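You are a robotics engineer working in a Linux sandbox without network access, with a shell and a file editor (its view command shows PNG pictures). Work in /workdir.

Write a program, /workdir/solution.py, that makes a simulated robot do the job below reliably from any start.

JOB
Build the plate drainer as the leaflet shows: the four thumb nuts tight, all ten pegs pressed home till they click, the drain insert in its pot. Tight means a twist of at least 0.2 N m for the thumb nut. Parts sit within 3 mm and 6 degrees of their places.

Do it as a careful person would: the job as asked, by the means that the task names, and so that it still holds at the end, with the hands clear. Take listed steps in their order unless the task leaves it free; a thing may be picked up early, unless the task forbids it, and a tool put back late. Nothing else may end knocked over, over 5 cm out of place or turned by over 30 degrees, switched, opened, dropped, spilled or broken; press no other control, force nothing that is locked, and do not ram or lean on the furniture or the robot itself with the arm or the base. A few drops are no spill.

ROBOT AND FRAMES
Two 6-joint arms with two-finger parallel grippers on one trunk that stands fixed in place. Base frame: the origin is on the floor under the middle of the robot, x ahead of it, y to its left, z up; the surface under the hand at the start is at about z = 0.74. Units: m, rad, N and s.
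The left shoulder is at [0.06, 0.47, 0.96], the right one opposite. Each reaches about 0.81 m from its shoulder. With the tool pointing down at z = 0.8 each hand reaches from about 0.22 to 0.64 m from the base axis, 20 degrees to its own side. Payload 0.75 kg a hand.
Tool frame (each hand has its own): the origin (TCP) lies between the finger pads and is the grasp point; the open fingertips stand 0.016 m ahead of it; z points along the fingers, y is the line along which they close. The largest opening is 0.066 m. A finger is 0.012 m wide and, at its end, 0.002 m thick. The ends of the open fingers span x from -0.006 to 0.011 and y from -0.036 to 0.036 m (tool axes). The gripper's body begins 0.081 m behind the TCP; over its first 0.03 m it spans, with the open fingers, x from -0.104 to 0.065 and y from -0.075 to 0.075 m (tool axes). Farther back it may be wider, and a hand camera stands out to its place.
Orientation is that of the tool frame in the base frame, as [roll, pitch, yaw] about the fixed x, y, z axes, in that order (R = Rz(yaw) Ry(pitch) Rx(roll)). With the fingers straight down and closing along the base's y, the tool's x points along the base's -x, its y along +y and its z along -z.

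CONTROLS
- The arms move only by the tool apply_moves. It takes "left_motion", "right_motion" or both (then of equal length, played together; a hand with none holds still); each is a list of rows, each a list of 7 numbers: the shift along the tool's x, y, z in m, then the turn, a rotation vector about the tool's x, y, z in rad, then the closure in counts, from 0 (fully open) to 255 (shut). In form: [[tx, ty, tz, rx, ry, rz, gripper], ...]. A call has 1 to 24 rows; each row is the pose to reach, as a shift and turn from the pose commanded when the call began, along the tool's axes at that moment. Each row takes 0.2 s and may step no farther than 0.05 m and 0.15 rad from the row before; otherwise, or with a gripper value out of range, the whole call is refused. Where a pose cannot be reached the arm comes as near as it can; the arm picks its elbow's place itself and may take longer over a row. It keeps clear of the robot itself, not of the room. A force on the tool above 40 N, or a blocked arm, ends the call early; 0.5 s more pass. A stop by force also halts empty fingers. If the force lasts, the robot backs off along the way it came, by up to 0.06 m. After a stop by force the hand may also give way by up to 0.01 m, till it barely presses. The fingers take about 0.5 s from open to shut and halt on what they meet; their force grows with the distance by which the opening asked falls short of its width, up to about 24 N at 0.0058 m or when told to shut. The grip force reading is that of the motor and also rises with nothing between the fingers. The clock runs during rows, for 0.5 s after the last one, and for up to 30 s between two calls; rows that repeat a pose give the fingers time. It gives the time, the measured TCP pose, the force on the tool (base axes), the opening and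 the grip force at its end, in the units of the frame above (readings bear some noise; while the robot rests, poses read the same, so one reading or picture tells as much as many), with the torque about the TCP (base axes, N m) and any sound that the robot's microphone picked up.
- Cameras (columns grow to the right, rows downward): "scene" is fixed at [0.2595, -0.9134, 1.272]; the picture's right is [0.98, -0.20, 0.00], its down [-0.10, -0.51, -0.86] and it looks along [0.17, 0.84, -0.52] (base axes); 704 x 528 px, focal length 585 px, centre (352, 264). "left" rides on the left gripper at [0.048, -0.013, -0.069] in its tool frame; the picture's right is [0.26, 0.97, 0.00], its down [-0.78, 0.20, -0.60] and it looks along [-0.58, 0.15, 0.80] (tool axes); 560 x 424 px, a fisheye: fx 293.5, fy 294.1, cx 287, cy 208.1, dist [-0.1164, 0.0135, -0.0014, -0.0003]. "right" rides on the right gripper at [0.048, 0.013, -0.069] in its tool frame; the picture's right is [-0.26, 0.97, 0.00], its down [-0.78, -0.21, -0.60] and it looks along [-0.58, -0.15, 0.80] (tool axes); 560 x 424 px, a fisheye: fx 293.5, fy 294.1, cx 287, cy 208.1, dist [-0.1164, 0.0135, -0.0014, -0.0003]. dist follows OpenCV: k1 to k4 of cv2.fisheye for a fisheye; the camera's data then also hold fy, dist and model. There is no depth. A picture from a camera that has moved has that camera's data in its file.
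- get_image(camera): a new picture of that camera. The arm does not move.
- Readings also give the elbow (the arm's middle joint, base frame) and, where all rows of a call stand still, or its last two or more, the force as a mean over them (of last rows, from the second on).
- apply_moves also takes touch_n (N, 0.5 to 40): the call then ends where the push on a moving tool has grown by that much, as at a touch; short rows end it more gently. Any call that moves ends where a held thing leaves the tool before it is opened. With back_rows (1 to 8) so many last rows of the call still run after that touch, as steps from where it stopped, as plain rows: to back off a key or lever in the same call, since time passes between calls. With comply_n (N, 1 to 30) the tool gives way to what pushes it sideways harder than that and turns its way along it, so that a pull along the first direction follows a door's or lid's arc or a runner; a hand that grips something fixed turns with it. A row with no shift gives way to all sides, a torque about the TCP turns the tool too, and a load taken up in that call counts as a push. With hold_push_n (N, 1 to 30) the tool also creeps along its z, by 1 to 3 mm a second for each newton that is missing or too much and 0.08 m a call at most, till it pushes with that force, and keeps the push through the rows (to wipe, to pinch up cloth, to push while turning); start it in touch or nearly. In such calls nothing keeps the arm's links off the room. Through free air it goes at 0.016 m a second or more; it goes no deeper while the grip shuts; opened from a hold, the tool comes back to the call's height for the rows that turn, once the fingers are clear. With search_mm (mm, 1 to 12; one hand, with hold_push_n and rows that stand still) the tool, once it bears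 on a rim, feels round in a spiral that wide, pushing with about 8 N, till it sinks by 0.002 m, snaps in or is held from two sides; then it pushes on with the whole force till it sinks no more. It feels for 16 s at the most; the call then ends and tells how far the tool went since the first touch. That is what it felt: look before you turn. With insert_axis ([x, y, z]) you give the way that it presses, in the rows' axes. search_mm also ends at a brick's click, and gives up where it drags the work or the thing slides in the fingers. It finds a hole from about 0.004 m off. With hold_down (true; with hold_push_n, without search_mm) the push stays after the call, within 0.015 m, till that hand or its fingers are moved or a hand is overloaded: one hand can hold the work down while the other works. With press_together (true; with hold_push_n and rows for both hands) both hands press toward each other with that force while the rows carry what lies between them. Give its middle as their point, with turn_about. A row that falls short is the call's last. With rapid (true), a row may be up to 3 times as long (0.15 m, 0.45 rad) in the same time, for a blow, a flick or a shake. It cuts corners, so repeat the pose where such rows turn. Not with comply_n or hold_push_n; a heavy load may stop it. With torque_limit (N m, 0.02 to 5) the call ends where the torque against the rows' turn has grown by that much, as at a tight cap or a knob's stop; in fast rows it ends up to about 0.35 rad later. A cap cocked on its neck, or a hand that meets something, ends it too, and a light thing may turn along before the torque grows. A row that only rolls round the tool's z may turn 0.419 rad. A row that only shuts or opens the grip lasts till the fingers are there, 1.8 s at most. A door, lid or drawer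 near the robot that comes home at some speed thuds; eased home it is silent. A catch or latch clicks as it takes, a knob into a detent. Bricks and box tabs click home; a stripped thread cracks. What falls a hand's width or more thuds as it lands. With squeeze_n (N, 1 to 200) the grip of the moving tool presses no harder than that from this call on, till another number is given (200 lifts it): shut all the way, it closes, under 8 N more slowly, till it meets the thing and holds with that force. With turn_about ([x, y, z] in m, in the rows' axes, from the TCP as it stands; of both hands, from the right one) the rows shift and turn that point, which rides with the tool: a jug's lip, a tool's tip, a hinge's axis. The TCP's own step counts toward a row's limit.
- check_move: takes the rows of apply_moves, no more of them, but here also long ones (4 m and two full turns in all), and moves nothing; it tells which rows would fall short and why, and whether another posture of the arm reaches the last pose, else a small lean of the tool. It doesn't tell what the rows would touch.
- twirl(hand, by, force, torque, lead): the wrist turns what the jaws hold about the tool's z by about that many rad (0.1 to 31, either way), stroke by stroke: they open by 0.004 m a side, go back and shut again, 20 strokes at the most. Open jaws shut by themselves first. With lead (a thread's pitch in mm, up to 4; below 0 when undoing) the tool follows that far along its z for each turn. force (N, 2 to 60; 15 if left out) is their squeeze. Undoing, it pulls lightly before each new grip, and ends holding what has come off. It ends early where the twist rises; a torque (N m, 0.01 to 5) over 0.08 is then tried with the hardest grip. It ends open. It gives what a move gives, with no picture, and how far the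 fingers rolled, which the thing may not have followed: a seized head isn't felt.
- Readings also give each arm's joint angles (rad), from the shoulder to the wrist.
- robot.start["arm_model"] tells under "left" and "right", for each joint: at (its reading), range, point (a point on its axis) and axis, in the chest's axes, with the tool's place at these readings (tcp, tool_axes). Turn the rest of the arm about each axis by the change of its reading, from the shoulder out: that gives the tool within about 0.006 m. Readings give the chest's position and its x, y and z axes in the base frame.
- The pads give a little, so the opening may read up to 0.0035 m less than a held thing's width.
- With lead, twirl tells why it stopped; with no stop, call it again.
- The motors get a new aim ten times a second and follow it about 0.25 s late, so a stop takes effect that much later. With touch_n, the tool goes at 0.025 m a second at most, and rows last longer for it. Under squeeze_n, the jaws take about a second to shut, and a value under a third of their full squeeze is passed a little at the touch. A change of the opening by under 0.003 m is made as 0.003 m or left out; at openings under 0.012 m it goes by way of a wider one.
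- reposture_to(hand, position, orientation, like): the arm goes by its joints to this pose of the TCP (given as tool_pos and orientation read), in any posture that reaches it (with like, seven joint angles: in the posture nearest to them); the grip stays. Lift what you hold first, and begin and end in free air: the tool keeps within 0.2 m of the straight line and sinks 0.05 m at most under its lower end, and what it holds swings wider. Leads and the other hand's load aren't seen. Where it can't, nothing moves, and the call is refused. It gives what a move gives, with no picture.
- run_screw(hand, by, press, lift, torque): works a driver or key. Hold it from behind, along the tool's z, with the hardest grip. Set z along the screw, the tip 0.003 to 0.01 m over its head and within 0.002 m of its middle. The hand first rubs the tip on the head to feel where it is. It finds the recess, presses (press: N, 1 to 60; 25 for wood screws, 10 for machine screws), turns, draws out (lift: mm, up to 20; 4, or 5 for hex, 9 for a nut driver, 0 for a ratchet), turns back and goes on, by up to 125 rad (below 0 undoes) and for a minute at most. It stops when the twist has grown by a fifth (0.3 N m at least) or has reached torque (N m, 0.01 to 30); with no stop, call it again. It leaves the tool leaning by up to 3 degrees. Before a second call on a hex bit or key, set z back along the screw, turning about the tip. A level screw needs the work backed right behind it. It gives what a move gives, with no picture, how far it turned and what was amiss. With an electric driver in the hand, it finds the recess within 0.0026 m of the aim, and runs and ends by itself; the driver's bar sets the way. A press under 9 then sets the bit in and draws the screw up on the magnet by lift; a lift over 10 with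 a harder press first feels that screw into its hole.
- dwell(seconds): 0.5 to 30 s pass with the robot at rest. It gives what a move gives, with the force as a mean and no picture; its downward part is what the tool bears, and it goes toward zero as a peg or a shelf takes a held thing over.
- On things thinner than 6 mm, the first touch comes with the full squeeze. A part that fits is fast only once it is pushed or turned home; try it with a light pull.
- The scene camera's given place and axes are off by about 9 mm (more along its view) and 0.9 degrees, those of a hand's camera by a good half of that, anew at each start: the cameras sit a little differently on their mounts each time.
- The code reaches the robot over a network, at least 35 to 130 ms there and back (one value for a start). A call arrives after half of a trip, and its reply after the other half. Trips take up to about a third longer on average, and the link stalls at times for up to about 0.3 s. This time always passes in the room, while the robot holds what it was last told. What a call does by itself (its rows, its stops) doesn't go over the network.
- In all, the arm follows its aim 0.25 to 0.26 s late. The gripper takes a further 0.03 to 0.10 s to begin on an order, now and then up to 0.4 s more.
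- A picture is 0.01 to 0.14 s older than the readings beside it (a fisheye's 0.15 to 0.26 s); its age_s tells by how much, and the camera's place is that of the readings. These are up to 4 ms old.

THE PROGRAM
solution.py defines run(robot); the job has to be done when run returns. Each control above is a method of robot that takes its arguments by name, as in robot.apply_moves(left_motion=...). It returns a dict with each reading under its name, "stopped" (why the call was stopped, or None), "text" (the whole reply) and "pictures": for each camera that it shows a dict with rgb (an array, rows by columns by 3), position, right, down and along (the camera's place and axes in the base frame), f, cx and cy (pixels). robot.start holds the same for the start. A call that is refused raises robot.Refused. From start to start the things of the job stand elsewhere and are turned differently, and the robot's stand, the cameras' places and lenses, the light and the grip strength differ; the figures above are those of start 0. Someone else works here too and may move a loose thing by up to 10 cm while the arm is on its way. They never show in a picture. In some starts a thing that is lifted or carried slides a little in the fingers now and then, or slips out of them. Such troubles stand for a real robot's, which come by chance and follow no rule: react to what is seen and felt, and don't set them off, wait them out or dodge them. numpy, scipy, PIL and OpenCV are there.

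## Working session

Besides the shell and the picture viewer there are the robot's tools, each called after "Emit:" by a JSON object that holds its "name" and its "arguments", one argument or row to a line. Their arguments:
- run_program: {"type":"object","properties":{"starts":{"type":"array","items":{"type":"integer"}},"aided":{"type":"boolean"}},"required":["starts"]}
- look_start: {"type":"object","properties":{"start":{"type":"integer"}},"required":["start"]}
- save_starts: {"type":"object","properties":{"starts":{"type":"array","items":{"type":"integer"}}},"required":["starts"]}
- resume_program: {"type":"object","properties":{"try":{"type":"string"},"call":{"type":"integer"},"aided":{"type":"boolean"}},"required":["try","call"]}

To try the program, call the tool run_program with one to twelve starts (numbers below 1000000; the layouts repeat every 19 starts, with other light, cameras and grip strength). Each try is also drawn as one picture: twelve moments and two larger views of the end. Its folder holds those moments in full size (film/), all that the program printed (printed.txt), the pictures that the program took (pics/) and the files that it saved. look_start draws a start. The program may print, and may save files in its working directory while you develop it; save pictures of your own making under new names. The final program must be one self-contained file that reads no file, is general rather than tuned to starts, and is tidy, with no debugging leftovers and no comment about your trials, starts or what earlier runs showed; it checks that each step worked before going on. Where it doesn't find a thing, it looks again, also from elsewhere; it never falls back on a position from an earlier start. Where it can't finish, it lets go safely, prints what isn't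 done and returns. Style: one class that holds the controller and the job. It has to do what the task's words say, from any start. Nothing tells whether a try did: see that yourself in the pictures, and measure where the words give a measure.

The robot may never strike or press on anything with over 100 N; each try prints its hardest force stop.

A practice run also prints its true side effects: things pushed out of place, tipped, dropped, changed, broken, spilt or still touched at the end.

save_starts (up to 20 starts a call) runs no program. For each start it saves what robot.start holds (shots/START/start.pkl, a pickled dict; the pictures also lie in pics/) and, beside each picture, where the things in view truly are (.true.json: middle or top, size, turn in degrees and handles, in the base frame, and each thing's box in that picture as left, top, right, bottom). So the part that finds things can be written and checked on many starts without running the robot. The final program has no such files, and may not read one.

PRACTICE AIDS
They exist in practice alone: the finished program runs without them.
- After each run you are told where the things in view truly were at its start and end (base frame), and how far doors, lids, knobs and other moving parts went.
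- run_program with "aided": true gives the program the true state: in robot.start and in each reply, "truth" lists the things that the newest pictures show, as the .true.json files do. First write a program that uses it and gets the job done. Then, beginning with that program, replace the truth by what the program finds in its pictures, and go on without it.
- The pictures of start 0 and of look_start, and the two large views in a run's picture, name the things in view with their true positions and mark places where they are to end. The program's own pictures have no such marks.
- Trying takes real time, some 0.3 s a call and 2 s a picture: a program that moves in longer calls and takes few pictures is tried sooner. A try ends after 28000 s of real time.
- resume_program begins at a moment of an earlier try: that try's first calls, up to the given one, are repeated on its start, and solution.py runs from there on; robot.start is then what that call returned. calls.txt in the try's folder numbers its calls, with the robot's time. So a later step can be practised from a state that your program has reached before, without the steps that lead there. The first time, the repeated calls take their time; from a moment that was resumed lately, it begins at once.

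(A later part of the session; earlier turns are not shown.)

```bash
cd /workdir; dev/lg 029_start19 . 400 135 | grep -v -e '^\[' -e 'sight_base' | sed 's/ Tz[-0-9.]*//' | awk '/^#/{c++; if(q&&c>3) next} /^[>-]/{c=0; q=($2=="pick"||$2=="sight_loose"||$2=="fit_in")} {print}' | head -210
```

```text
CHECKPOINT 217 t 0 wall 1
> install peg 1 of the far row
> pick peg@(421.3,-278.6,792.6) l0 right a-0.52 r0.0 o30 c2.7
#218 335.0 R17 (419.7,-279.6,866.9) s0.503 q-2.74 F[3,1,3] w50.4
- sight_loose peg@(421.3,-278.6,792.6) l0 = True [1 fits s0.79 n88 d(0.8,-0.8,0.5) r(-6.1,0.7,0.9)]
#220 336.6 R2 (421.0,-280.1,857.2) s0.503 q-2.74 F[1,0,4] w29.2
#221 338.0 R4 (421.0,-280.3,827.9) s0.500 q-2.75 F[1,0,2] w29.2
#222 339.3 R1 (421.0,-280.1,828.0) s0.500 q-2.75 F[-7,-3,1] w10.6
> fit_in right peg 1 of the far row
#224 346.0 R20 (421.4,78.1,878.7) s0.567 q-0.02 F[-9,-13,0] w10.6
#225 347.4 R4 (421.8,79.1,879.2) s0.567 q-0.02 F[-7,-12,0] w10.6
> line_up right peg 1 of the far row (423.6,80.7,843.8)l29
#226 349.0 R5 (423.2,79.6,860.3) s0.566 q-0.02 F[2,3,4] w10.6
- sight_held right = True [1 fits s0.70 n94 d(-0.7,0.1,-0.1) r(10.6,0.9,-4.9)]
> enter right peg 1 of the far row (423.8,80.6,842.8)l29 [[ 0.     0.   ]
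#228 351.1 R7 (421.7,80.0,853.9) s0.564 q-0.02 F[-5,-8,6] w10.6
> sink right (423.8,80.6,849.8)l29
#229 352.3 R3 (422.2,80.1,850.9) s0.562 q-0.02 F[4,5,7] w10.6
#230 353.6 R1 (421.2,79.5,848.2) s0.562 q-0.01 F[4,4,0] w23.5
#231 355.2 R5 (415.6,73.1,886.1) s0.560 q-0.01 F[-2,-1,-5] w23.5
> press peg@(423.2,80.6,817.1) l0 peg 1 of the far row
#232 359.9 R20 (288.9,-421.3,1021.0) s0.348 q0.26 F[6,2,4] w23.5
#233 360.7 R1 (288.8,-421.3,1020.8) s0.348 q0.26 F[6,2,3] w23.5
#234 361.5 rep L0 (287.5,422.1,1024.0) s0.351 q-0.18 F[1,-1,-2] w40.5
#235 365.5 L17 (424.7,77.4,894.7) s0.555 q0.04 F[0,0,3] w35.4
- standing left peg@(423.2,80.6,817.1) l0 peg 1 of the far row = 0.007522 
#237 367.0 L1 (424.6,77.4,894.5) s0.555 q0.04 F[1,0,0] w0.0
#238 368.4 L4 (424.5,80.8,877.4) s0.548 q0.04 F[2,-1,4] w0.0
#239 369.8 L4 (425.5,79.4,873.0) s0.547 q0.04 F[2,-3,10] w0.0
#240 370.9 L3 (425.3,79.6,871.9) s0.547 q0.04 F[-4,6,12] w0.0
#241 372.1 L3 (424.8,80.1,867.4) s0.547 q0.04 F[5,-4,22] w0.0 HEARD snap
#242 373.7 L5 (424.8,79.9,885.0) s0.552 q0.04 F[0,1,-5] w0.0
#243 375.8 L7 (426.5,78.0,891.3) s0.554 q0.04 F[1,0,-2] w36.1
- standing left peg@(422.9,81.6,809.0) l0 peg 1 of the far row = 0.003047 
#245 377.2 L1 (427.0,77.6,892.4) s0.554 q0.04 F[-3,3,-1] w0.0
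#246 378.8 L5 (423.4,79.7,873.2) s0.548 q0.03 F[3,-3,4] w0.0
#247 380.0 L3 (423.6,79.5,871.7) s0.548 q0.03 F[2,-2,2] w0.0
#248 381.4 L4 (422.9,81.3,889.3) s0.552 q0.04 F[-1,0,-5] w0.0
#249 383.5 L7 (424.5,80.5,888.2) s0.551 q0.04 F[-8,8,0] w36.1
- standing left peg@(423.5,81.5,809.0) l0 peg 1 of the far row = 0.002812 
CHECKPOINT 250 t 384 wall 86
> install peg 3 of the far row
> pick peg@(471.3,-316.7,792.3) l0 right a-0.52 r0.0 o30 c1.2
#251 387.7 L17 (291.0,420.7,1020.3) s0.353 q-0.18 F[6,-2,3] w36.1
#252 392.6 R20 (470.1,-317.1,872.9) s0.471 q-2.10 F[0,1,2] w49.5
#253 393.8 R3 (469.6,-317.1,868.3) s0.471 q-2.10 F[-3,-1,3] w49.5
- sight_loose peg@(471.3,-316.7,792.3) l0 = True [1 fits s0.77 n81 d(0.6,-0.7,0.7) r(-0.4,-1.1,1.4)]
#255 394.9 R2 (470.9,-317.2,859.0) s0.471 q-2.11 F[1,0,3] w29.4
#256 395.9 R2 (470.8,-315.3,857.7) s0.471 q-2.11 F[6,0,1] w29.4
#257 397.2 R4 (470.0,-316.2,828.6) s0.465 q-2.15 F[2,0,3] w29.4
> fit_in right peg 3 of the far row
#260 404.8 R18 (423.3,18.4,879.9) s0.520 q-0.12 F[-6,-9,3] w10.8
> line_up right peg 3 of the far row (422.7,19.0,844.3)l29
#261 406.4 R5 (422.7,17.7,861.7) s0.516 q-0.12 F[1,3,4] w10.8
- sight_held right = True [1 fits s0.74 n96 d(-0.3,0.3,0.0) r(3.7,8.5,-1.1)]
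> enter right peg 3 of the far row (421.6,17.1,844.8)l30 [[ 0.     0.   ]
#263 408.7 R8 (421.2,18.2,855.0) s0.510 q-0.14 F[2,5,6] w10.8
> sink right (421.6,17.1,851.8)l30
#264 409.9 R3 (422.6,20.7,854.1) s0.512 q-0.13 F[-7,-10,5] w10.8
#265 411.2 R1 (422.3,20.5,852.1) s0.512 q-0.13 F[1,1,-1] w23.7
#266 413.0 R6 (418.4,12.9,890.9) s0.511 q-0.11 F[0,-1,-5] w23.7
> press peg@(421.0,17.7,818.2) l0 peg 3 of the far row
#267 415.4 R9 (418.9,15.6,897.7) s0.561 q0.05 F[-7,-11,-1] w35.7
#269 417.1 R5 (418.2,14.4,924.7) s0.568 q0.05 F[-1,-2,-5] w35.7
> find_again peg@(421.1,16.7,818.2) l0
> search peg [0.4211 0.0167 0.8182]
#270 421.6 R19 (288.6,-419.4,1021.6) s0.349 q0.27 F[-2,0,1] w35.7
#271 426.2 L20 (419.4,49.2,923.0) s0.542 q1.44 F[-7,9,-1] w66.0
#272 427.8 L5 (411.6,25.9,897.9) s0.546 q1.54 F[-1,0,2] w66.0
#274 432.1 L18 (414.8,25.2,898.5) s0.548 q0.03 F[-6,7,-1] w66.0
#276 436.5 L18 (412.3,24.9,897.8) s0.547 q-1.47 F[7,-8,-2] w66.0
- standing right peg@(421.0,17.7,818.2) l0 peg 3 of the far row = None 
> pick peg@(471.4,-278.7,793.2) l0 right a-0.52 r0.0 o30 c1.2
#278 441.1 L18 (292.9,421.0,1020.1) s0.353 q-0.18 F[7,0,2] w66.0
#279 445.7 R20 (453.3,-297.9,916.1) s0.503 q-1.97 F[-11,-4,-1] w49.7
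#280 447.7 R7 (468.6,-277.1,870.5) s0.521 q-2.35 F[2,0,3] w49.7
- sight_loose peg@(471.4,-278.7,793.2) l0 = True [1 fits s0.79 n85 d(0.8,-1.2,0.4) r(-2.5,1.3,1.2)]
#282 449.0 R3 (470.0,-279.4,859.5) s0.519 q-2.36 F[2,2,4] w29.7
#283 450.4 R4 (470.3,-279.7,828.3) s0.517 q-2.39 F[1,1,4] w29.7
#284 451.7 R1 (470.0,-279.8,827.6) s0.517 q-2.39 F[2,2,0] w10.8
> fit_in right peg 3 of the far row
#286 458.3 R20 (422.1,17.7,876.9) s0.518 q-0.12 F[2,2,3] w10.8
> line_up right peg 3 of the far row (422.2,18.4,843.0)l29
#287 459.7 R4 (421.1,16.8,861.6) s0.514 q-0.13 F[1,2,3] w10.8
- sight_held right = True [1 fits s0.62 n98 d(-0.0,0.1,0.2) r(11.9,25.5,-5.9)]
> enter right peg 3 of the far row (421.7,17.0,843.9)l31 [[ 0.     0.   ]
#289 461.8 R7 (423.6,18.7,857.8) s0.509 q-0.16 F[4,5,10] w10.8
#290 464.2 R9 (420.1,17.1,857.7) s0.506 q-0.16 F[0,2,6] w10.8
#291 466.5 R8 (421.6,16.8,857.4) s0.507 q-0.16 F[-2,-3,6] w10.8
#292 467.9 R4 (420.2,15.3,868.7) s0.508 q-0.15 F[0,-1,-5] w10.8
> line_up right peg 3 of the far row (421.7,17.0,843.9)l31
#293 469.2 R4 (420.3,16.5,861.3) s0.508 q-0.15 F[-2,-3,2] w10.8
- sight_held right = True [1 fits s0.68 n99 d(-0.5,-0.2,-0.1) r(-1.6,4.2,0.4)]
> enter right peg 3 of the far row (421.1,16.8,843.3)l31
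#295 471.3 R7 (421.2,18.2,857.4) s0.506 q-0.15 F[0,1,7] w10.8
#296 473.5 R8 (420.3,19.2,857.6) s0.507 q-0.15 F[2,3,7] w10.8
#297 475.7 R8 (422.9,17.0,857.2) s0.507 q-0.16 F[0,1,7] w10.8
#298 478.0 R8 (422.8,18.6,857.0) s0.507 q-0.15 F[-3,-3,7] w10.8
#299 479.4 R4 (421.4,17.6,867.8) s0.509 q-0.15 F[-1,-1,-6] w10.8
> line_up right peg 3 of the far row (421.1,16.8,843.3)l31
#300 480.8 R4 (421.3,14.9,861.7) s0.507 q-0.16 F[2,3,4] w10.8
- sight_held right = True [1 fits s0.69 n101 d(-0.7,-0.3,0.1) r(0.4,-1.0,-0.7)]
> enter right peg 3 of the far row (420.7,16.5,843.1)l31
#302 483.1 R8 (420.0,16.2,856.8) s0.504 q-0.15 F[-5,-6,7] w10.8
#303 485.5 R8 (419.6,15.9,856.6) s0.504 q-0.16 F[-2,-2,6] w10.8
#304 487.9 R9 (421.0,14.4,856.6) s0.504 q-0.17 F[-1,-1,6] w10.8
#305 490.5 R10 (419.7,19.1,856.3) s0.507 q-0.16 F[-2,-2,5] w10.8
#306 492.9 R9 (422.0,16.9,856.3) s0.507 q-0.16 F[0,0,6] w10.8
#307 494.3 R4 (420.8,15.7,868.2) s0.508 q-0.16 F[-1,-1,-5] w10.8
> line_up right peg 3 of the far row (420.7,16.5,843.1)l31
#308 495.7 R4 (420.0,16.9,862.4) s0.507 q-0.16 F[2,2,4] w10.8
- sight_held right = True [1 fits s0.62 n102 d(0.2,-0.4,-0.3) r(7.7,25.3,-5.0)]
> enter right peg 3 of the far row (420.1,15.8,843.0)l33
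#310 497.8 R7 (421.5,16.6,855.9) s0.502 q-0.19 F[-1,0,6] w10.8
#311 500.4 R10 (418.9,18.8,855.6) s0.501 q-0.18 F[1,1,6] w10.8
#312 502.8 R9 (423.2,15.5,855.3) s0.501 q-0.19 F[2,4,5] w10.8
#313 505.4 R10 (419.2,14.0,854.9) s0.499 q-0.20 F[2,3,6] w10.8
#314 508.0 R10 (421.3,18.4,854.7) s0.502 q-0.18 F[0,2,6] w10.8
#315 509.4 R4 (420.5,17.8,866.3) s0.505 q-0.17 F[-1,-1,-6] w10.8
> line_up right peg 3 of the far row (420.1,15.8,843.0)l33
#316 510.8 R4 (419.5,16.4,860.9) s0.502 q-0.18 F[-1,0,3] w10.8
- sight_held right = True [3 fits s0.68 n109 d(0.5,-0.1,0.3) r(-6.7,111.2,4.9)]
#318 512.4 R4 (415.5,14.0,856.1) s0.480 q-0.28 F[4,6,3] w10.8
- sight_held right = True [1 fits s0.68 n107 d(-0.1,-0.0,0.4) r(-0.1,15.9,-0.3)]
> enter right peg 3 of the far row (417.8,12.0,843.3)l40
#320 514.9 R9 (418.3,12.1,856.1) s0.474 q-0.33 F[2,2,4] w10.8
#321 517.5 R10 (416.0,11.4,856.3) s0.472 q-0.32 F[1,2,5] w10.6
#322 519.9 R9 (418.0,10.1,856.2) s0.472 q-0.35 F[-2,-1,6] w10.8
#323 522.5 R10 (416.6,14.6,856.3) s0.476 q-0.31 F[-4,-4,6] w10.6
#324 524.9 R9 (421.9,13.1,855.7) s0.476 q-0.32 F[0,1,5] w10.8
#325 526.3 R4 (420.7,11.8,866.9) s0.477 q-0.30 F[0,0,-6] w10.8
> set_aside right
> put_down right (544.0,-72.0,781.5)l0 (544.0,-72.0,781.5)l0
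#326 529.3 R11 (545.9,-78.2,840.6) s0.538 q-1.30 F[-8,-5,2] w10.8
- sight_held right = True [9 fits s0.59 n107 d(-0.4,-0.0,0.6) r(-1.1,4.1,1.3)]
#328 531.1 R5 (543.1,-79.2,815.7) s0.534 q-1.35 F[-1,-1,3] w10.8
#329 532.4 R1 (542.4,-79.6,815.2) s0.534 q-1.35 F[-8,-4,0] w27.6
#330 534.0 R5 (541.7,-90.1,855.1) s0.531 q-1.29 F[0,1,-5] w27.6
- sight_loose peg@(544.6,-73.6,781.5) l0 = False [1 fits s0.12 n93 d(1.7,-0.7,-0.0) r(-0.3,-1.0,-0.1)]
> find_again peg@(544.6,-73.6,781.5) l0
> search peg [ 0.5446 -0.0736  0.7815]
#332 538.8 R20 (501.2,-108.1,899.3) s0.547 q1.46 F[4,3,-4] w65.8
#333 540.4 R5 (501.4,-108.5,902.2) s0.548 q1.54 F[-2,-1,-5] w65.8
#335 544.7 R18 (501.1,-110.6,899.1) s0.546 q0.05 F[3,4,-3] w65.8
#337 549.0 R18 (501.8,-108.4,902.0) s0.547 q-1.46 F[-2,-1,-1] w65.8
> pick peg@(421.4,-354.8,792.8) l0 right a-0.52 r0.0 o30 c1.3
#339 553.1 R14 (418.7,-354.7,864.0) s0.417 q-2.21 F[-2,1,-1] w49.7
- sight_loose peg@(421.4,-354.8,792.8) l0 = True [1 fits s0.78 n84 d(0.1,-1.0,0.6) r(-0.9,1.1,1.0)]
#341 554.3 R2 (422.1,-354.1,859.5) s0.417 q-2.21 F[-5,-1,2] w29.7
#342 555.3 R2 (421.2,-353.6,859.2) s0.417 q-2.22 F[0,0,1] w29.7
#343 556.7 R4 (423.0,-353.7,829.2) s0.414 q-2.26 F[1,1,3] w29.7
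> fit_in right peg 3 of the far row
#346 564.7 R20 (419.8,16.9,880.8) s0.517 q-0.12 F[-7,-9,1] w10.8
> line_up right peg 3 of the far row (421.2,17.4,844.8)l29
#347 566.3 R5 (421.0,16.5,863.2) s0.513 q-0.12 F[1,2,4] w10.8
- sight_held right = True [1 fits s0.72 n94 d(-0.2,0.3,1.3) r(-2.9,-23.9,1.9)]
> enter right peg 3 of the far row (421.0,16.5,846.3)l28 [[ 0.     0.   ]
#349 568.6 R8 (421.1,16.2,857.1) s0.516 q-0.12 F[-4,-3,4] w10.8
> sink right (421.0,16.5,853.3)l28
#350 569.8 R3 (422.4,17.7,856.3) s0.517 q-0.12 F[0,-1,7] w10.8
#351 573.0 R13 (422.1,16.9,853.0) s0.515 q-0.12 F[-2,-2,5] w10.8
#352 574.3 R1 (422.0,16.5,852.5) s0.516 q-0.12 F[-2,-1,-2] w23.7
#353 576.1 R6 (418.0,9.4,893.0) s0.516 q-0.11 F[-1,0,-5] w23.7
> press peg@(420.9,17.5,815.6) l0 peg 3 of the far row
#354 578.4 R8 (419.9,14.9,895.2) s0.559 q0.04 F[-8,-13,-1] w35.7
- standing right peg@(420.9,17.5,815.6) l0 peg 3 of the far row = 0.008791 
#356 579.8 R1 (419.8,14.5,895.3) s0.560 q0.04 F[5,6,0] w0.0
#357 581.2 R4 (419.7,12.8,881.1) s0.555 q0.04 F[2,3,4] w0.0
#358 582.8 R5 (421.6,15.2,873.5) s0.555 q0.04 F[-4,-5,8] w0.0
#359 584.0 R3 (421.5,15.1,873.3) s0.555 q0.05 F[6,6,10] w0.0
#360 585.2 R3 (418.5,12.0,867.8) s0.553 q0.04 F[6,8,15] w0.0 HEARD snap
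#361 586.8 R5 (417.9,11.4,886.2) s0.558 q0.04 F[-1,-2,-5] w0.0
#362 588.9 R7 (419.1,13.8,889.0) s0.558 q0.04 F[10,13,0] w36.1
- standing right peg@(421.1,16.7,809.0) l0 peg 3 of the far row = -4.166e-05 
CHECKPOINT 363 t 589 wall 488
> install peg 5 of the far row
> pick peg@(471.3,-354.8,792.3) l0 right a-0.26 r0.0 o30 c0.3
#364 593.1 R16 (472.3,-352.4,863.9) s0.398 q-0.65 F[6,2,1] w49.9
- sight_loose peg@(471.3,-354.8,792.3) l0 = True [1 fits s0.68 n74 d(-0.3,0.0,0.1) r(3.7,2.1,0.1)]
#366 594.2 R2 (474.3,-352.1,860.2) s0.396 q-0.66 F[2,1,4] w29.9
#367 595.6 R4 (475.0,-352.3,829.1) s0.391 q-0.69 F[2,0,4] w29.9
#368 596.4 R1 (474.6,-352.2,828.9) s0.391 q-0.68 F[-4,-1,0] w10.6
> fit_in right peg 5 of the far row
#370 602.1 R15 (423.0,-41.2,880.1) s0.525 q-0.15 F[2,3,4] w10.6
> line_up right peg 5 of the far row (422.0,-43.7,845.4)l14
#371 603.7 R5 (422.9,-44.1,865.1) s0.519 q-0.16 F[2,2,3] w10.3
- sight_held right = True [1 fits s0.69 n78 d(0.9,0.1,-0.5) r(4.6,19.8,-0.7)]
> enter right peg 5 of the far row (421.9,-44.1,846.1)l15 [[ 0.     0.   ]
#373 605.8 R7 (422.8,-41.6,859.4) s0.515 q-0.16 F[1,3,8] w10.6
#374 608.4 R10 (422.1,-43.9,856.2) s0.512 q-0.16 F[2,3,6] w10.6
> sink right (421.9,-44.1,853.1)l15
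#375 609.6 R3 (423.1,-42.5,854.9) s0.513 q-0.16 F[-7,-7,5] w10.3
#376 610.9 R1 (422.9,-42.9,852.7) s0.512 q-0.16 F[-2,-3,-1] w23.5
#377 612.5 R5 (421.5,-47.4,892.6) s0.518 q-0.16 F[-1,-1,-5] w23.5
> press peg@(419.5,-47.3,817.8) l0 peg 5 of the far row
#378 614.8 R8 (420.9,-46.4,896.4) s0.554 q0.05 F[-8,-10,-2] w36.3
- standing right peg@(419.5,-47.3,817.8) l0 peg 5 of the far row = 0.01444 
#380 616.2 R1 (421.1,-46.0,899.0) s0.556 q0.05 F[-8,-9,-2] w0.0
#381 617.6 R4 (421.5,-45.1,887.7) s0.553 q0.05 F[2,3,2] w0.0
#382 619.6 R7 (422.0,-44.4,872.9) s0.548 q0.05 F[6,7,13] w0.0
#383 620.8 R3 (421.0,-45.0,872.4) s0.548 q0.05 F[1,1,13] w0.0
#384 622.0 R3 (419.8,-46.2,868.1) s0.548 q0.05 F[0,0,17] w0.0 HEARD snap
#385 623.6 R5 (419.3,-46.9,884.4) s0.552 q0.05 F[-1,-1,-6] w0.0
#386 625.7 R7 (420.8,-46.0,887.6) s0.552 q0.05 F[10,13,1] w36.1
- standing right peg@(419.7,-48.1,809.0) l0 peg 5 of the far row = 0.002427 
CHECKPOINT 387 t 626 wall 563
> install pot
> pick pot@(308.2,-385.5,785.8) l17 right a-0.26 r0.0 o66 c2.0
#388 630.5 R20 (297.1,-385.2,865.7) s0.263 q-2.69 F[6,4,-2] w66.0
#389 631.9 R4 (297.3,-385.4,857.4) s0.259 q-2.69 F[1,0,5] w66.0
```

```bash
cd /workdir && wc -l src/*.py && cat src/a_geo.py src/b_shape.py
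```

```text
  139 src/a_geo.py
  108 src/b_shape.py
  217 src/c_vision.py
  169 src/d_find.py
  235 src/e_plan.py
  580 src/f_job.py
  297 src/g_fit.py
 1745 total
"""Builds the plate drainer: bearers, rails, thumb nuts, pegs, pot and insert.

Every part has a small model of convex pieces whose outlines are fitted to the
hand cameras' pictures. The drainer's base doubles as the target on which both
arms are calibrated.
"""
from itertools import product
from types import SimpleNamespace as Record

import cv2
import numpy as np
from scipy.ndimage import maximum_filter1d
from scipy.optimize import least_squares
from scipy.spatial import ConvexHull
from scipy.spatial.transform import Rotation
from scipy.stats import siegelslopes

TABLE = 0.74
UP = np.array([0.0, 0.0, 1.0])
DOWN = np.diag([-1.0, 1.0, -1.0])


# ---------------------------------------------------------------- geometry

def rot(vector):
    return cv2.Rodrigues(np.asarray(vector, float))[0]


def rotvec(matrix):
    return Rotation.from_matrix(matrix[:3, :3]).as_rotvec()


def frame(position=(0, 0, 0), axes=None):
    pose = np.eye(4)
    pose[:3, 3] = position
    if axes is not None:
        pose[:3, :3] = axes
    return pose


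def shift(x=0.0, y=0.0, z=0.0):
    return frame((x, y, z))


def spin(x=0.0, y=0.0, z=0.0):
    return frame(axes=rot((x, y, z)))


def twist(six):
    return frame(six[:3], rot(six[3:6]))


def inverse(pose):
    return frame(-pose[:3, :3].T @ pose[:3, 3], pose[:3, :3].T)


def carry(pose, points):
    return np.asarray(points) @ pose[:3, :3].T + pose[:3, 3]


def nudged(pose, six):
    """The pose shifted, and turned about its own origin, along the outer axes."""
    return frame(pose[:3, 3] + six[:3], rot(six[3:6]) @ pose[:3, :3])


def gap(start, end):
    """The nudge that takes one pose to another."""
    return np.r_[end[:3, 3] - start[:3, 3], rotvec(end[:3, :3] @ start[:3, :3].T)]


def size(vectors):
    return np.sqrt(np.sum(np.square(vectors), axis=-1))


def unit(vectors):
    return vectors / (size(vectors)[..., None] + 1e-12)


def heading(vector):
    return np.arctan2(vector[1], vector[0])


def wrap(angle, period=2 * np.pi):
    return (angle + period / 2) % period - period / 2


def lean(pose):
    """The angle between a pose's z axis and the vertical, whichever way up."""
    return np.arccos(min(1.0, abs(pose[2, 2])))


def pointing(yaw, tilt=0.0, toward=None):
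    """Tool axes: fingers down, camera facing along yaw, tips swung out toward a heading."""
    toward = yaw if toward is None else toward
    return rot(np.array([np.sin(toward), -np.cos(toward), 0]) * tilt) @ rot(UP * yaw) @ DOWN


def squared(rows):
    """The rotation nearest to three given axes."""
    left, _, right = np.linalg.svd(np.array(rows, float).T)
    return left @ right


# ---------------------------------------------------------------- kinematics

UPPER_ARM, FOREARM, HAND = 0.3059, 0.3, 0.2
CROOK = np.arctan2(0.0595, 0.3)


def turns(axis, angles):
    return Rotation.from_rotvec(np.outer(angles, np.eye(3)[axis])).as_matrix()


def forward(joints):
    """Tool poses about the shoulder, one for each row of joint angles."""
    waist, shoulder, elbow, forearm, wrist, roll = np.atleast_2d(joints).T
    upper = turns(2, waist) @ turns(1, shoulder + CROOK)
    lower = turns(2, waist) @ turns(1, shoulder + elbow)
    poses = np.tile(np.eye(4), (len(waist), 1, 1))
    poses[:, :3, :3] = lower @ turns(2, forearm) @ turns(1, wrist) @ turns(2, roll)
    poses[:, :3, 3] = UPPER_ARM * upper[..., 2] + FOREARM * lower[..., 2] + HAND * poses[:, :3, 2]
    return poses


def backward(poses):
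    """Joint angles for tool poses about the shoulder, and how far out each puts the wrist."""
    poses = np.reshape(poses, (-1, 4, 4))
    centre = poses[:, :3, 3] - HAND * poses[:, :3, 2]
    stretch = size(centre)
    bend = np.arccos(np.clip((stretch ** 2 - UPPER_ARM ** 2 - FOREARM ** 2)
                             / (2 * UPPER_ARM * FOREARM), -1, 1))
    upper = (np.arctan2(size(centre[:, :2]), centre[:, 2])
             - np.arctan2(FOREARM * np.sin(bend), UPPER_ARM + FOREARM * np.cos(bend)))
    waist = np.arctan2(centre[:, 1], centre[:, 0])
    rest = (turns(2, waist) @ turns(1, upper + bend)).transpose(0, 2, 1) @ poses[:, :3, :3]
    return np.c_[waist, upper - CROOK, bend + CROOK, np.arctan2(rest[:, 1, 2], rest[:, 0, 2]),
                 np.arccos(np.clip(rest[:, 2, 2], -1, 1)),
                 np.arctan2(rest[:, 2, 1], -rest[:, 2, 0])], stretch


# ---------------------------------------------------------------- shapes

STUDS = [(u, v) for u in (-0.142, 0.066) for v in (0.045, -0.045)]
THREAD = 0.0009
RING = 0.1265
PEG_HOLES = [0.032 * k for k in range(-2, 3)]


def circle(radius, z, x=0.0, y=0.0, count=20):
    angles = np.arange(count) * 2 * np.pi / count
    radius /= np.sqrt(np.cos(np.pi / count))
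    return np.c_[x + radius * np.cos(angles), y + radius * np.sin(angles), np.full(count, z)]


def drum(radius, low, high, x=0.0, y=0.0):
    return np.r_[circle(radius, low, x, y), circle(radius, high, x, y)]


def block(length, width, height, centre=(0, 0, 0)):
    return np.array([[x, y, z] for x in (-length, length) for y in (-width, width)
                     for z in (-height, height)]) / 2 + centre


def piece(points, look=None, weight=1.0, facing=0, solid=True):
    """A convex piece. One with a facing is a flat mark, seen only from that side along z."""
    return Record(points=np.array(points, float), look=look, weight=weight, facing=facing,
                  solid=solid and not facing)


def base_shape():
    """The origin is on the table under the middle; x runs toward the pot's ring."""
    tray = [circle(0.0122, z, x * 0.1553, y * 0.0726, 16)
            for x in (-1, 1) for y in (-1, 1) for z in (0.005, 0.0152)]
    return ([piece(np.vstack(tray), "grey", solid=False),
             piece(circle(0.0322, 0.0168, RING, count=32), "bright", 0.3, 1),
             piece(circle(0.0285, 0.0168, RING, count=32), "hole", 0.3, 1),
             piece(block(0.328, 0.163, 0.006, (0, 0, 0.003))), piece(drum(0.032, 0, 0.0168, RING))]
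            + [piece(drum(0.003, 0.036, 0.0475, u, v), "bright") for u, v in STUDS]
            + [piece(block(0.33, 0.004, 0.015, (0, side * 0.083, 0.0075))) for side in (-1, 1)]
            + [piece(block(0.004, 0.16, 0.015, (side * 0.1655, 0, 0.0075))) for side in (-1, 1)])


def bar_shape(length, width, height, stud_holes, peg_holes=()):
    return ([piece(block(length, width, height), "wood", 0.5)]
            + [piece(circle(0.003, side * height / 2, x), "hole", facing=side)
               for x in (-stud_holes, stud_holes) for side in (1, -1)]
            + [piece(circle(0.0045, height / 2, x), "hole", facing=1) for x in peg_holes])


def peg_shape():
    dome = [circle(0.0058 * np.cos(a), 0.0365 + 0.006 * np.sin(a), count=12) for a in (0, 0.5, 1, 1.4)]
    return [piece(np.vstack([circle(0.0058, 0.025)] + dome), "green"),
            piece(drum(0.0046, -0.0415, 0.025), "any", 0.3)]


def finger_shape(opening):
    """Both fingers in the tool's frame: blade, knuckle and root."""
    blade = np.array([[9.0, 0.65, 16.5], [-0.7, 0.05, 15.1], [19.9, 25.5, -38.5],
                      [-23.9, 6.45, -49.6], [17.2, 7.0, -38.5]])
    knuckle = drum(10.0, 5.5, 26.5, 18.2, -50.5)[:, [0, 2, 1]]
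    root = np.array([[x, y, z] for y in (5.5, 27.0)
                     for x, z in ((25.0, -52.0), (-23.0, -46.0), (-33.0, -66.0), (21.0, -66.0))])
    return [piece((points / 1000 + [0, opening / 2, 0]) * [1, side, 1], look)
            for side in (-1, 1) for points, look in ((blade, "grey"), (knuckle, None), (root, None))]


def skin(parts, spacing):
    """Points all over the surface of the solid pieces."""
    cloud = []
    for part in (part for part in parts if part.solid):
        low, high = part.points.min(0), part.points.max(0)
        counts = np.ceil((high - low) / spacing).astype(int) + 1
        grid = np.stack(np.meshgrid(*map(np.linspace, low, high, counts)), -1).reshape(-1, 3)
        faces = ConvexHull(part.points).equations
        depth = (grid @ faces[:, :3].T + faces[:, 3]).max(1)
        cloud += [grid[(depth < 1e-6) & (depth > -0.9 * spacing)], part.points]
    return np.vstack(cloud)


SHAPES = {
    "base": base_shape(),
    "board": [piece(block(0.32, 0.2, 0.01), "any")],
    "stud": [piece(drum(0.003, -0.007, 0.002), "grey")],
    "bearer": bar_shape(0.128, 0.026, 0.016, 0.045),
    "rail": bar_shape(0.240, 0.028, 0.018, 0.104, PEG_HOLES),
    "nut": [piece(drum(0.013, -0.003, 0.007), "green"), piece(drum(0.0075, -0.007, -0.003), "green", 0.3),
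            piece(circle(0.0029, 0.007), "hole", facing=1)],
    "peg": peg_shape(),
    "pot": [piece(np.r_[circle(0.0275, -0.04), circle(0.028, 0.04)], "green"),
            piece(circle(0.0249, 0.04), "hole", facing=1)],
    "insert": [piece(drum(0.0244, -0.05, -0.047), "white"), piece(drum(0.0035, -0.04, 0.036), "white"),
               piece(drum(0.0076, 0.036, 0.049), "white")],
}
SKINS = {kind: skin(parts, 0.002) for kind, parts in SHAPES.items()}
ROUND = ("nut", "peg", "pot", "insert")


def underside(kind, pose):
    """The height of a part's lowest point."""
    return min(carry(pose, part.points)[:, 2].min() for part in SHAPES[kind])


def resting(kind, position, axes, level):
    """The pose, so turned and over that place, in which a part just touches a level."""
    pose = frame((position[0], position[1], 0), axes)
    return shift(z=level - underside(kind, pose)) @ pose
```

```bash
cd /workdir && cat src/c_vision.py
```

```text
# ---------------------------------------------------------------- pictures

# Per look: the colour mix whose step locates an edge, and the log-colour mix
# in which the inside has to exceed the outside, with the excess that is enough.
LOOKS = {
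    "grey": ((-1, 0, 1), (-1, 0, 1), 0.15),
    "white": (None, (-1, 0, 1), 0.10),
    "green": ((-1, 1, 0), (-1, 1, 0), 0.12),
    "hole": ((-1, 0, 0), (-1, 0, 0), 0.20),
    "bright": ((0.3, 0.3, 0.4), (0, 0, 1), 0.20),
    "wood": (None, (1, 0, -1), 0.10),
    "any": (None, None, 0),
}


def pixels(lens, points):
    """Where points in a fisheye camera's frame fall in its picture."""
    off_axis = np.hypot(points[..., 0], points[..., 1]) + 1e-12
    angle = np.minimum(np.arctan2(off_axis, points[..., 2]), 1.5)
    square = angle * angle
    k = lens["dist"]
    scale = angle * (1 + square * (k[0] + square * (k[1] + square * (k[2] + square * k[3]))))
    scale /= off_axis
    return np.stack([lens["cx"] + lens["f"] * scale * points[..., 0],
                     lens["cy"] + lens["fy"] * scale * points[..., 1]], -1)


def sample(image, places, border=0):
    return cv2.remap(image, places.astype(np.float32), None, cv2.INTER_LINEAR,
                     borderMode=cv2.BORDER_CONSTANT, borderValue=border)


def outline(part, seen_from, spacing):
    """Points along a piece's silhouette in the camera's frame, with outward normals."""
    corners = carry(seen_from, part.points)
    ranges = size(corners)
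    sights = corners / ranges[:, None]
    middle = unit(sights.mean(0))
    across = unit(np.array([middle[2], 0, -middle[0]]))
    plane = sights @ np.c_[across, np.cross(middle, across)]
    plane /= np.maximum(sights @ middle, 0.05)[:, None]
    first = cv2.convexHull(plane.astype(np.float32), returnPoints=False)[:, 0]
    second = np.roll(first, -1)
    lengths = size(sights[second] - sights[first]) + 1e-9
    ends = np.cumsum(lengths)
    count = int(np.clip(ends[-1] / spacing, 12, 240))
    along = (np.arange(count) + 0.5) * ends[-1] / count
    side = np.searchsorted(ends, along)
    rest = (ends[side] - along) / lengths[side]
    first, second = first[side], second[side]
    near, far = rest / ranges[first], (1 - rest) / ranges[second]
    points = (near[:, None] * corners[first] + far[:, None] * corners[second])
    normals = unit(np.cross(sights[first], sights[second]))
    return points / (near + far)[:, None], -normals * np.sign(normals @ middle)[:, None]


def paint(image, lens, seen_from, part, value, margin=2):
    """Fills a piece's silhouette."""
    if carry(seen_from, part.points)[:, 2].max() > 0:
        points, normals = outline(part, seen_from, 0.02)
        border = pixels(lens, unit(points) + normals * margin / lens["f"])
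        cv2.fillPoly(image, [np.round(border).astype(np.int32)], float(value))


def cover_up(view, things):
    """Marks where things lie in a view, each piece by the height of its top."""
    view.cover = view.hand.copy()
    layers = [(carry(thing.pose, part.points)[:, 2].max(), inverse(view.camera) @ thing.pose, part)
              for thing in things for part in SHAPES[thing.kind] if part.solid]
    for top, seen_from, part in sorted(layers, key=lambda layer: layer[0]):
        paint(view.cover, view.lens, seen_from, part, top)
    np.maximum(view.cover, view.hand, out=view.cover)


def edge_profiles(view, parts, pose, reach):
    """How much like its edge the picture looks across each visible point of the outline."""
    seen_from = inverse(view.camera) @ pose
    focal = view.lens["f"]
    steps = np.arange(-reach - 3, reach + 4) / focal
    found = []
    for index, part in enumerate(parts):
        if not part.look:
            continue
        if part.facing:
            centre = carry(seen_from, part.points.mean(0))
            if -part.facing * unit(centre) @ seen_from[:3, 2] < 0.25:
                continue
        points, normals = outline(part, seen_from, 4 / focal)
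        world = carry(view.camera, points)
        sights = unit(points)
        places = pixels(view.lens, sights[:, None] + steps[:, None] * normals[:, None])
        cover = sample(view.cover, places, 9.0)
        shown = cover[:, reach + 3] < world[:, 2] + 0.004
        if not shown.any():
            continue
        colour = sample(view.rgb, places[shown])
        sums = np.cumsum(np.pad(colour, ((0, 0), (1, 0), (0, 0))), 1)
        inside, outside = (sums[:, 3:-4] - sums[:, :-7]) / 3, (sums[:, 7:] - sums[:, 4:-3]) / 3
        drop = colour[:, 2:-4] - colour[:, 4:-2]
        locate, test, enough = LOOKS[part.look]
        strength = size(drop) / 1.7 if locate is None else np.maximum(drop @ locate, 0)
        strength /= (inside + outside).mean(-1) / 2 + 15
        if test is not None:
            strength *= np.clip(np.log((inside + 6) / (outside + 6)) @ test / enough, 0, 1)
        strength *= cover[shown][:, 3:-3] < 5
        turned = normals[shown] @ view.camera[:3, :3].T * (focal / size(points[shown]))[:, None]
        slopes = np.c_[turned, np.cross(world[shown] - pose[:3, 3], turned)]
        found.append((strength, slopes, np.full(len(slopes), part.weight),
                      np.full(len(slopes), index), places[shown][:, 3:-3]))
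    return found


def best_edges(strength, expected, spread):
    """Per profile, the strongest edge near the expected offset: its offset and its certainty."""
    reach = strength.shape[1] // 2
    offsets = np.arange(-reach + 1, reach)
    before, here, after = strength[:, :-2], strength[:, 1:-1], strength[:, 2:]
    peaks = here * ((here >= before) & (here > after))
    best = np.argmax(peaks * np.exp(-0.5 * ((offsets - expected[:, None]) / spread) ** 2), 1)
    rows = np.arange(len(best))
    before, here, after = before[rows, best], here[rows, best], after[rows, best]
    fine = np.clip(0.5 * (after - before) / np.maximum(2 * here - before - after, 1e-6), -0.5, 0.5)
    peak = peaks[rows, best]
    return offsets[best] + fine, peak ** 2 / (peak ** 2 + 0.05 ** 2)


def lever(arm):
    """Restates a nudge about one point as a nudge about another that lies so far from it."""
    return np.block([[np.eye(3), np.cross(np.eye(3), arm).T], [np.zeros((3, 3)), np.eye(3)]])


def fit(parts, pose, views, doubt, reaches=(10, 6, 4), about=None):
    """Fits a shape's pose to the edges in some views, from a guess with the given doubt."""
    spread = lever(np.zeros(3) if about is None else about - pose[:3, 3]) / np.array(doubt)[:, None]
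    guess, prior = pose, spread.T @ spread
    result = Record(pose=pose, score=0.0, count=0, info=prior, scores=np.zeros(len(parts)))
    for stage, reach in enumerate(reaches):
        found = [row for view in views for row in edge_profiles(view, parts, pose, reach)]
        if not found:
            return result
        strength, slopes, weight, index, places = (np.concatenate(column) for column in zip(*found))
        step, earlier = np.zeros(6), gap(guess, pose)
        last = stage == len(reaches) - 1
        for spread in np.geomspace(reach * 0.7, 1.5 if last else reach * 0.3, 5):
            offset, certainty = best_edges(strength, slopes @ step, spread)
            for _ in range(2):
                miss = offset - slopes @ step
                trust = weight * certainty / (1 + (2 * miss / spread) ** 2) ** 2 / spread ** 2
                info = slopes.T * trust @ slopes
                step = np.linalg.solve(info + prior, slopes.T @ (trust * offset) - prior @ earlier)
        pose = nudged(pose, step)
    miss = offset - slopes @ step
    match = certainty * np.exp(-0.5 * (miss / 1.2) ** 2)
    counts = np.bincount(index, minlength=len(parts))
    return Record(pose=pose, score=match @ weight / weight.sum(), count=len(match), info=info + prior,
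                  scores=np.bincount(index, match, len(parts)) / np.maximum(counts, 1),
                  places=places, offset=offset, miss=miss, match=match, index=index, trust=trust)


def flatten(view, image, height, xs, ys):
    """A picture as seen from straight above, on a level plane; rows run along x."""
    grid = np.stack(np.broadcast_arrays(xs[:, None], ys[None, :], height), -1)
    places = pixels(view.lens, carry(inverse(view.camera), grid))
    return sample(image, places), sample(view.cover, places, 9.0) < height


def tint(view, mix):
    return (np.log(view.rgb + 6) @ np.float32(mix)).astype(np.float32)


def box_kernel(length, width, yaw, cell, span):
    reach = np.arange(-span, span + 1) * cell
    along = reach[:, None] * np.cos(yaw) + reach * np.sin(yaw)
    across = reach * np.cos(yaw) - reach[:, None] * np.sin(yaw)
    kernel = (np.clip((length / 2 - np.abs(along)) / cell + 0.5, 0, 1)
              * np.clip((width / 2 - np.abs(across)) / cell + 0.5, 0, 1))
    return kernel.astype(np.float32)


def under(image, kernel):
    return cv2.filter2D(image.astype(np.float32), -1, kernel, borderType=cv2.BORDER_CONSTANT)


def spot_base(view, around, span, swing):
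    """The likeliest level pose of the grey base on the wooden top, near a guess."""
    cell = 0.004
    steps = np.arange(-0.2 - span, 0.2 + span, cell)
    xs, ys = around[0, 3] + steps, around[1, 3] + steps
    warmth, shown = flatten(view, tint(view, (1, 0, -1)), TABLE + 0.008, xs, ys)
    if shown.sum() < 500:
        return None
    grey = np.clip(np.percentile(warmth[shown], 75) - warmth - 0.15, 0, 0.3) * shown
    near = (np.abs(steps) < span)[:, None] & (np.abs(steps) < span)
    best, place = 0.08, None
    for yaw in heading(around[:, 0]) + np.arange(-swing, swing + 0.01, 0.04):
        inner, edge, outer = (box_kernel(0.335 + more, 0.170 + more, yaw, cell, 52)
                              for more in (-0.05, 0, 0.035))
        means = [under(grey, band) / (under(shown, band) + 0.15 * band.sum())
                 for band in (edge - 0.8 * inner, outer - edge)]
        score = (means[0] - means[1]) * near
        i, j = np.unravel_index(score.argmax(), score.shape)
        if score[i, j] > best:
            best, place = score[i, j], frame((xs[i], ys[j], TABLE), rot(UP * yaw))
    return place


def find_fingers(views, mount):
    """Where the open fingers are seen, against where the camera's given mount would put them."""
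    stack = np.array([view.rgb for view in views])
    warmth = np.square(np.maximum(stack[..., :1] - stack[..., 2:], 1))
    steady = [Record(lens=views[0].lens, rgb=(stack * warmth).sum(0) / warmth.sum(0), camera=mount,
                     cover=np.maximum(views[0].blank, -0.034))]
    parts, doubt = finger_shape(0.066), [0.008] * 3 + [0.006] * 3
    tries = [fit(parts, shift(x, y, z), steady, doubt, (16, 8, 4))
             for x in (-0.007, 0, 0.007) for y in (-0.004, 0.004) for z in (-0.007, 0, 0.007)]
    return max(tries, key=lambda found: found.score)
```

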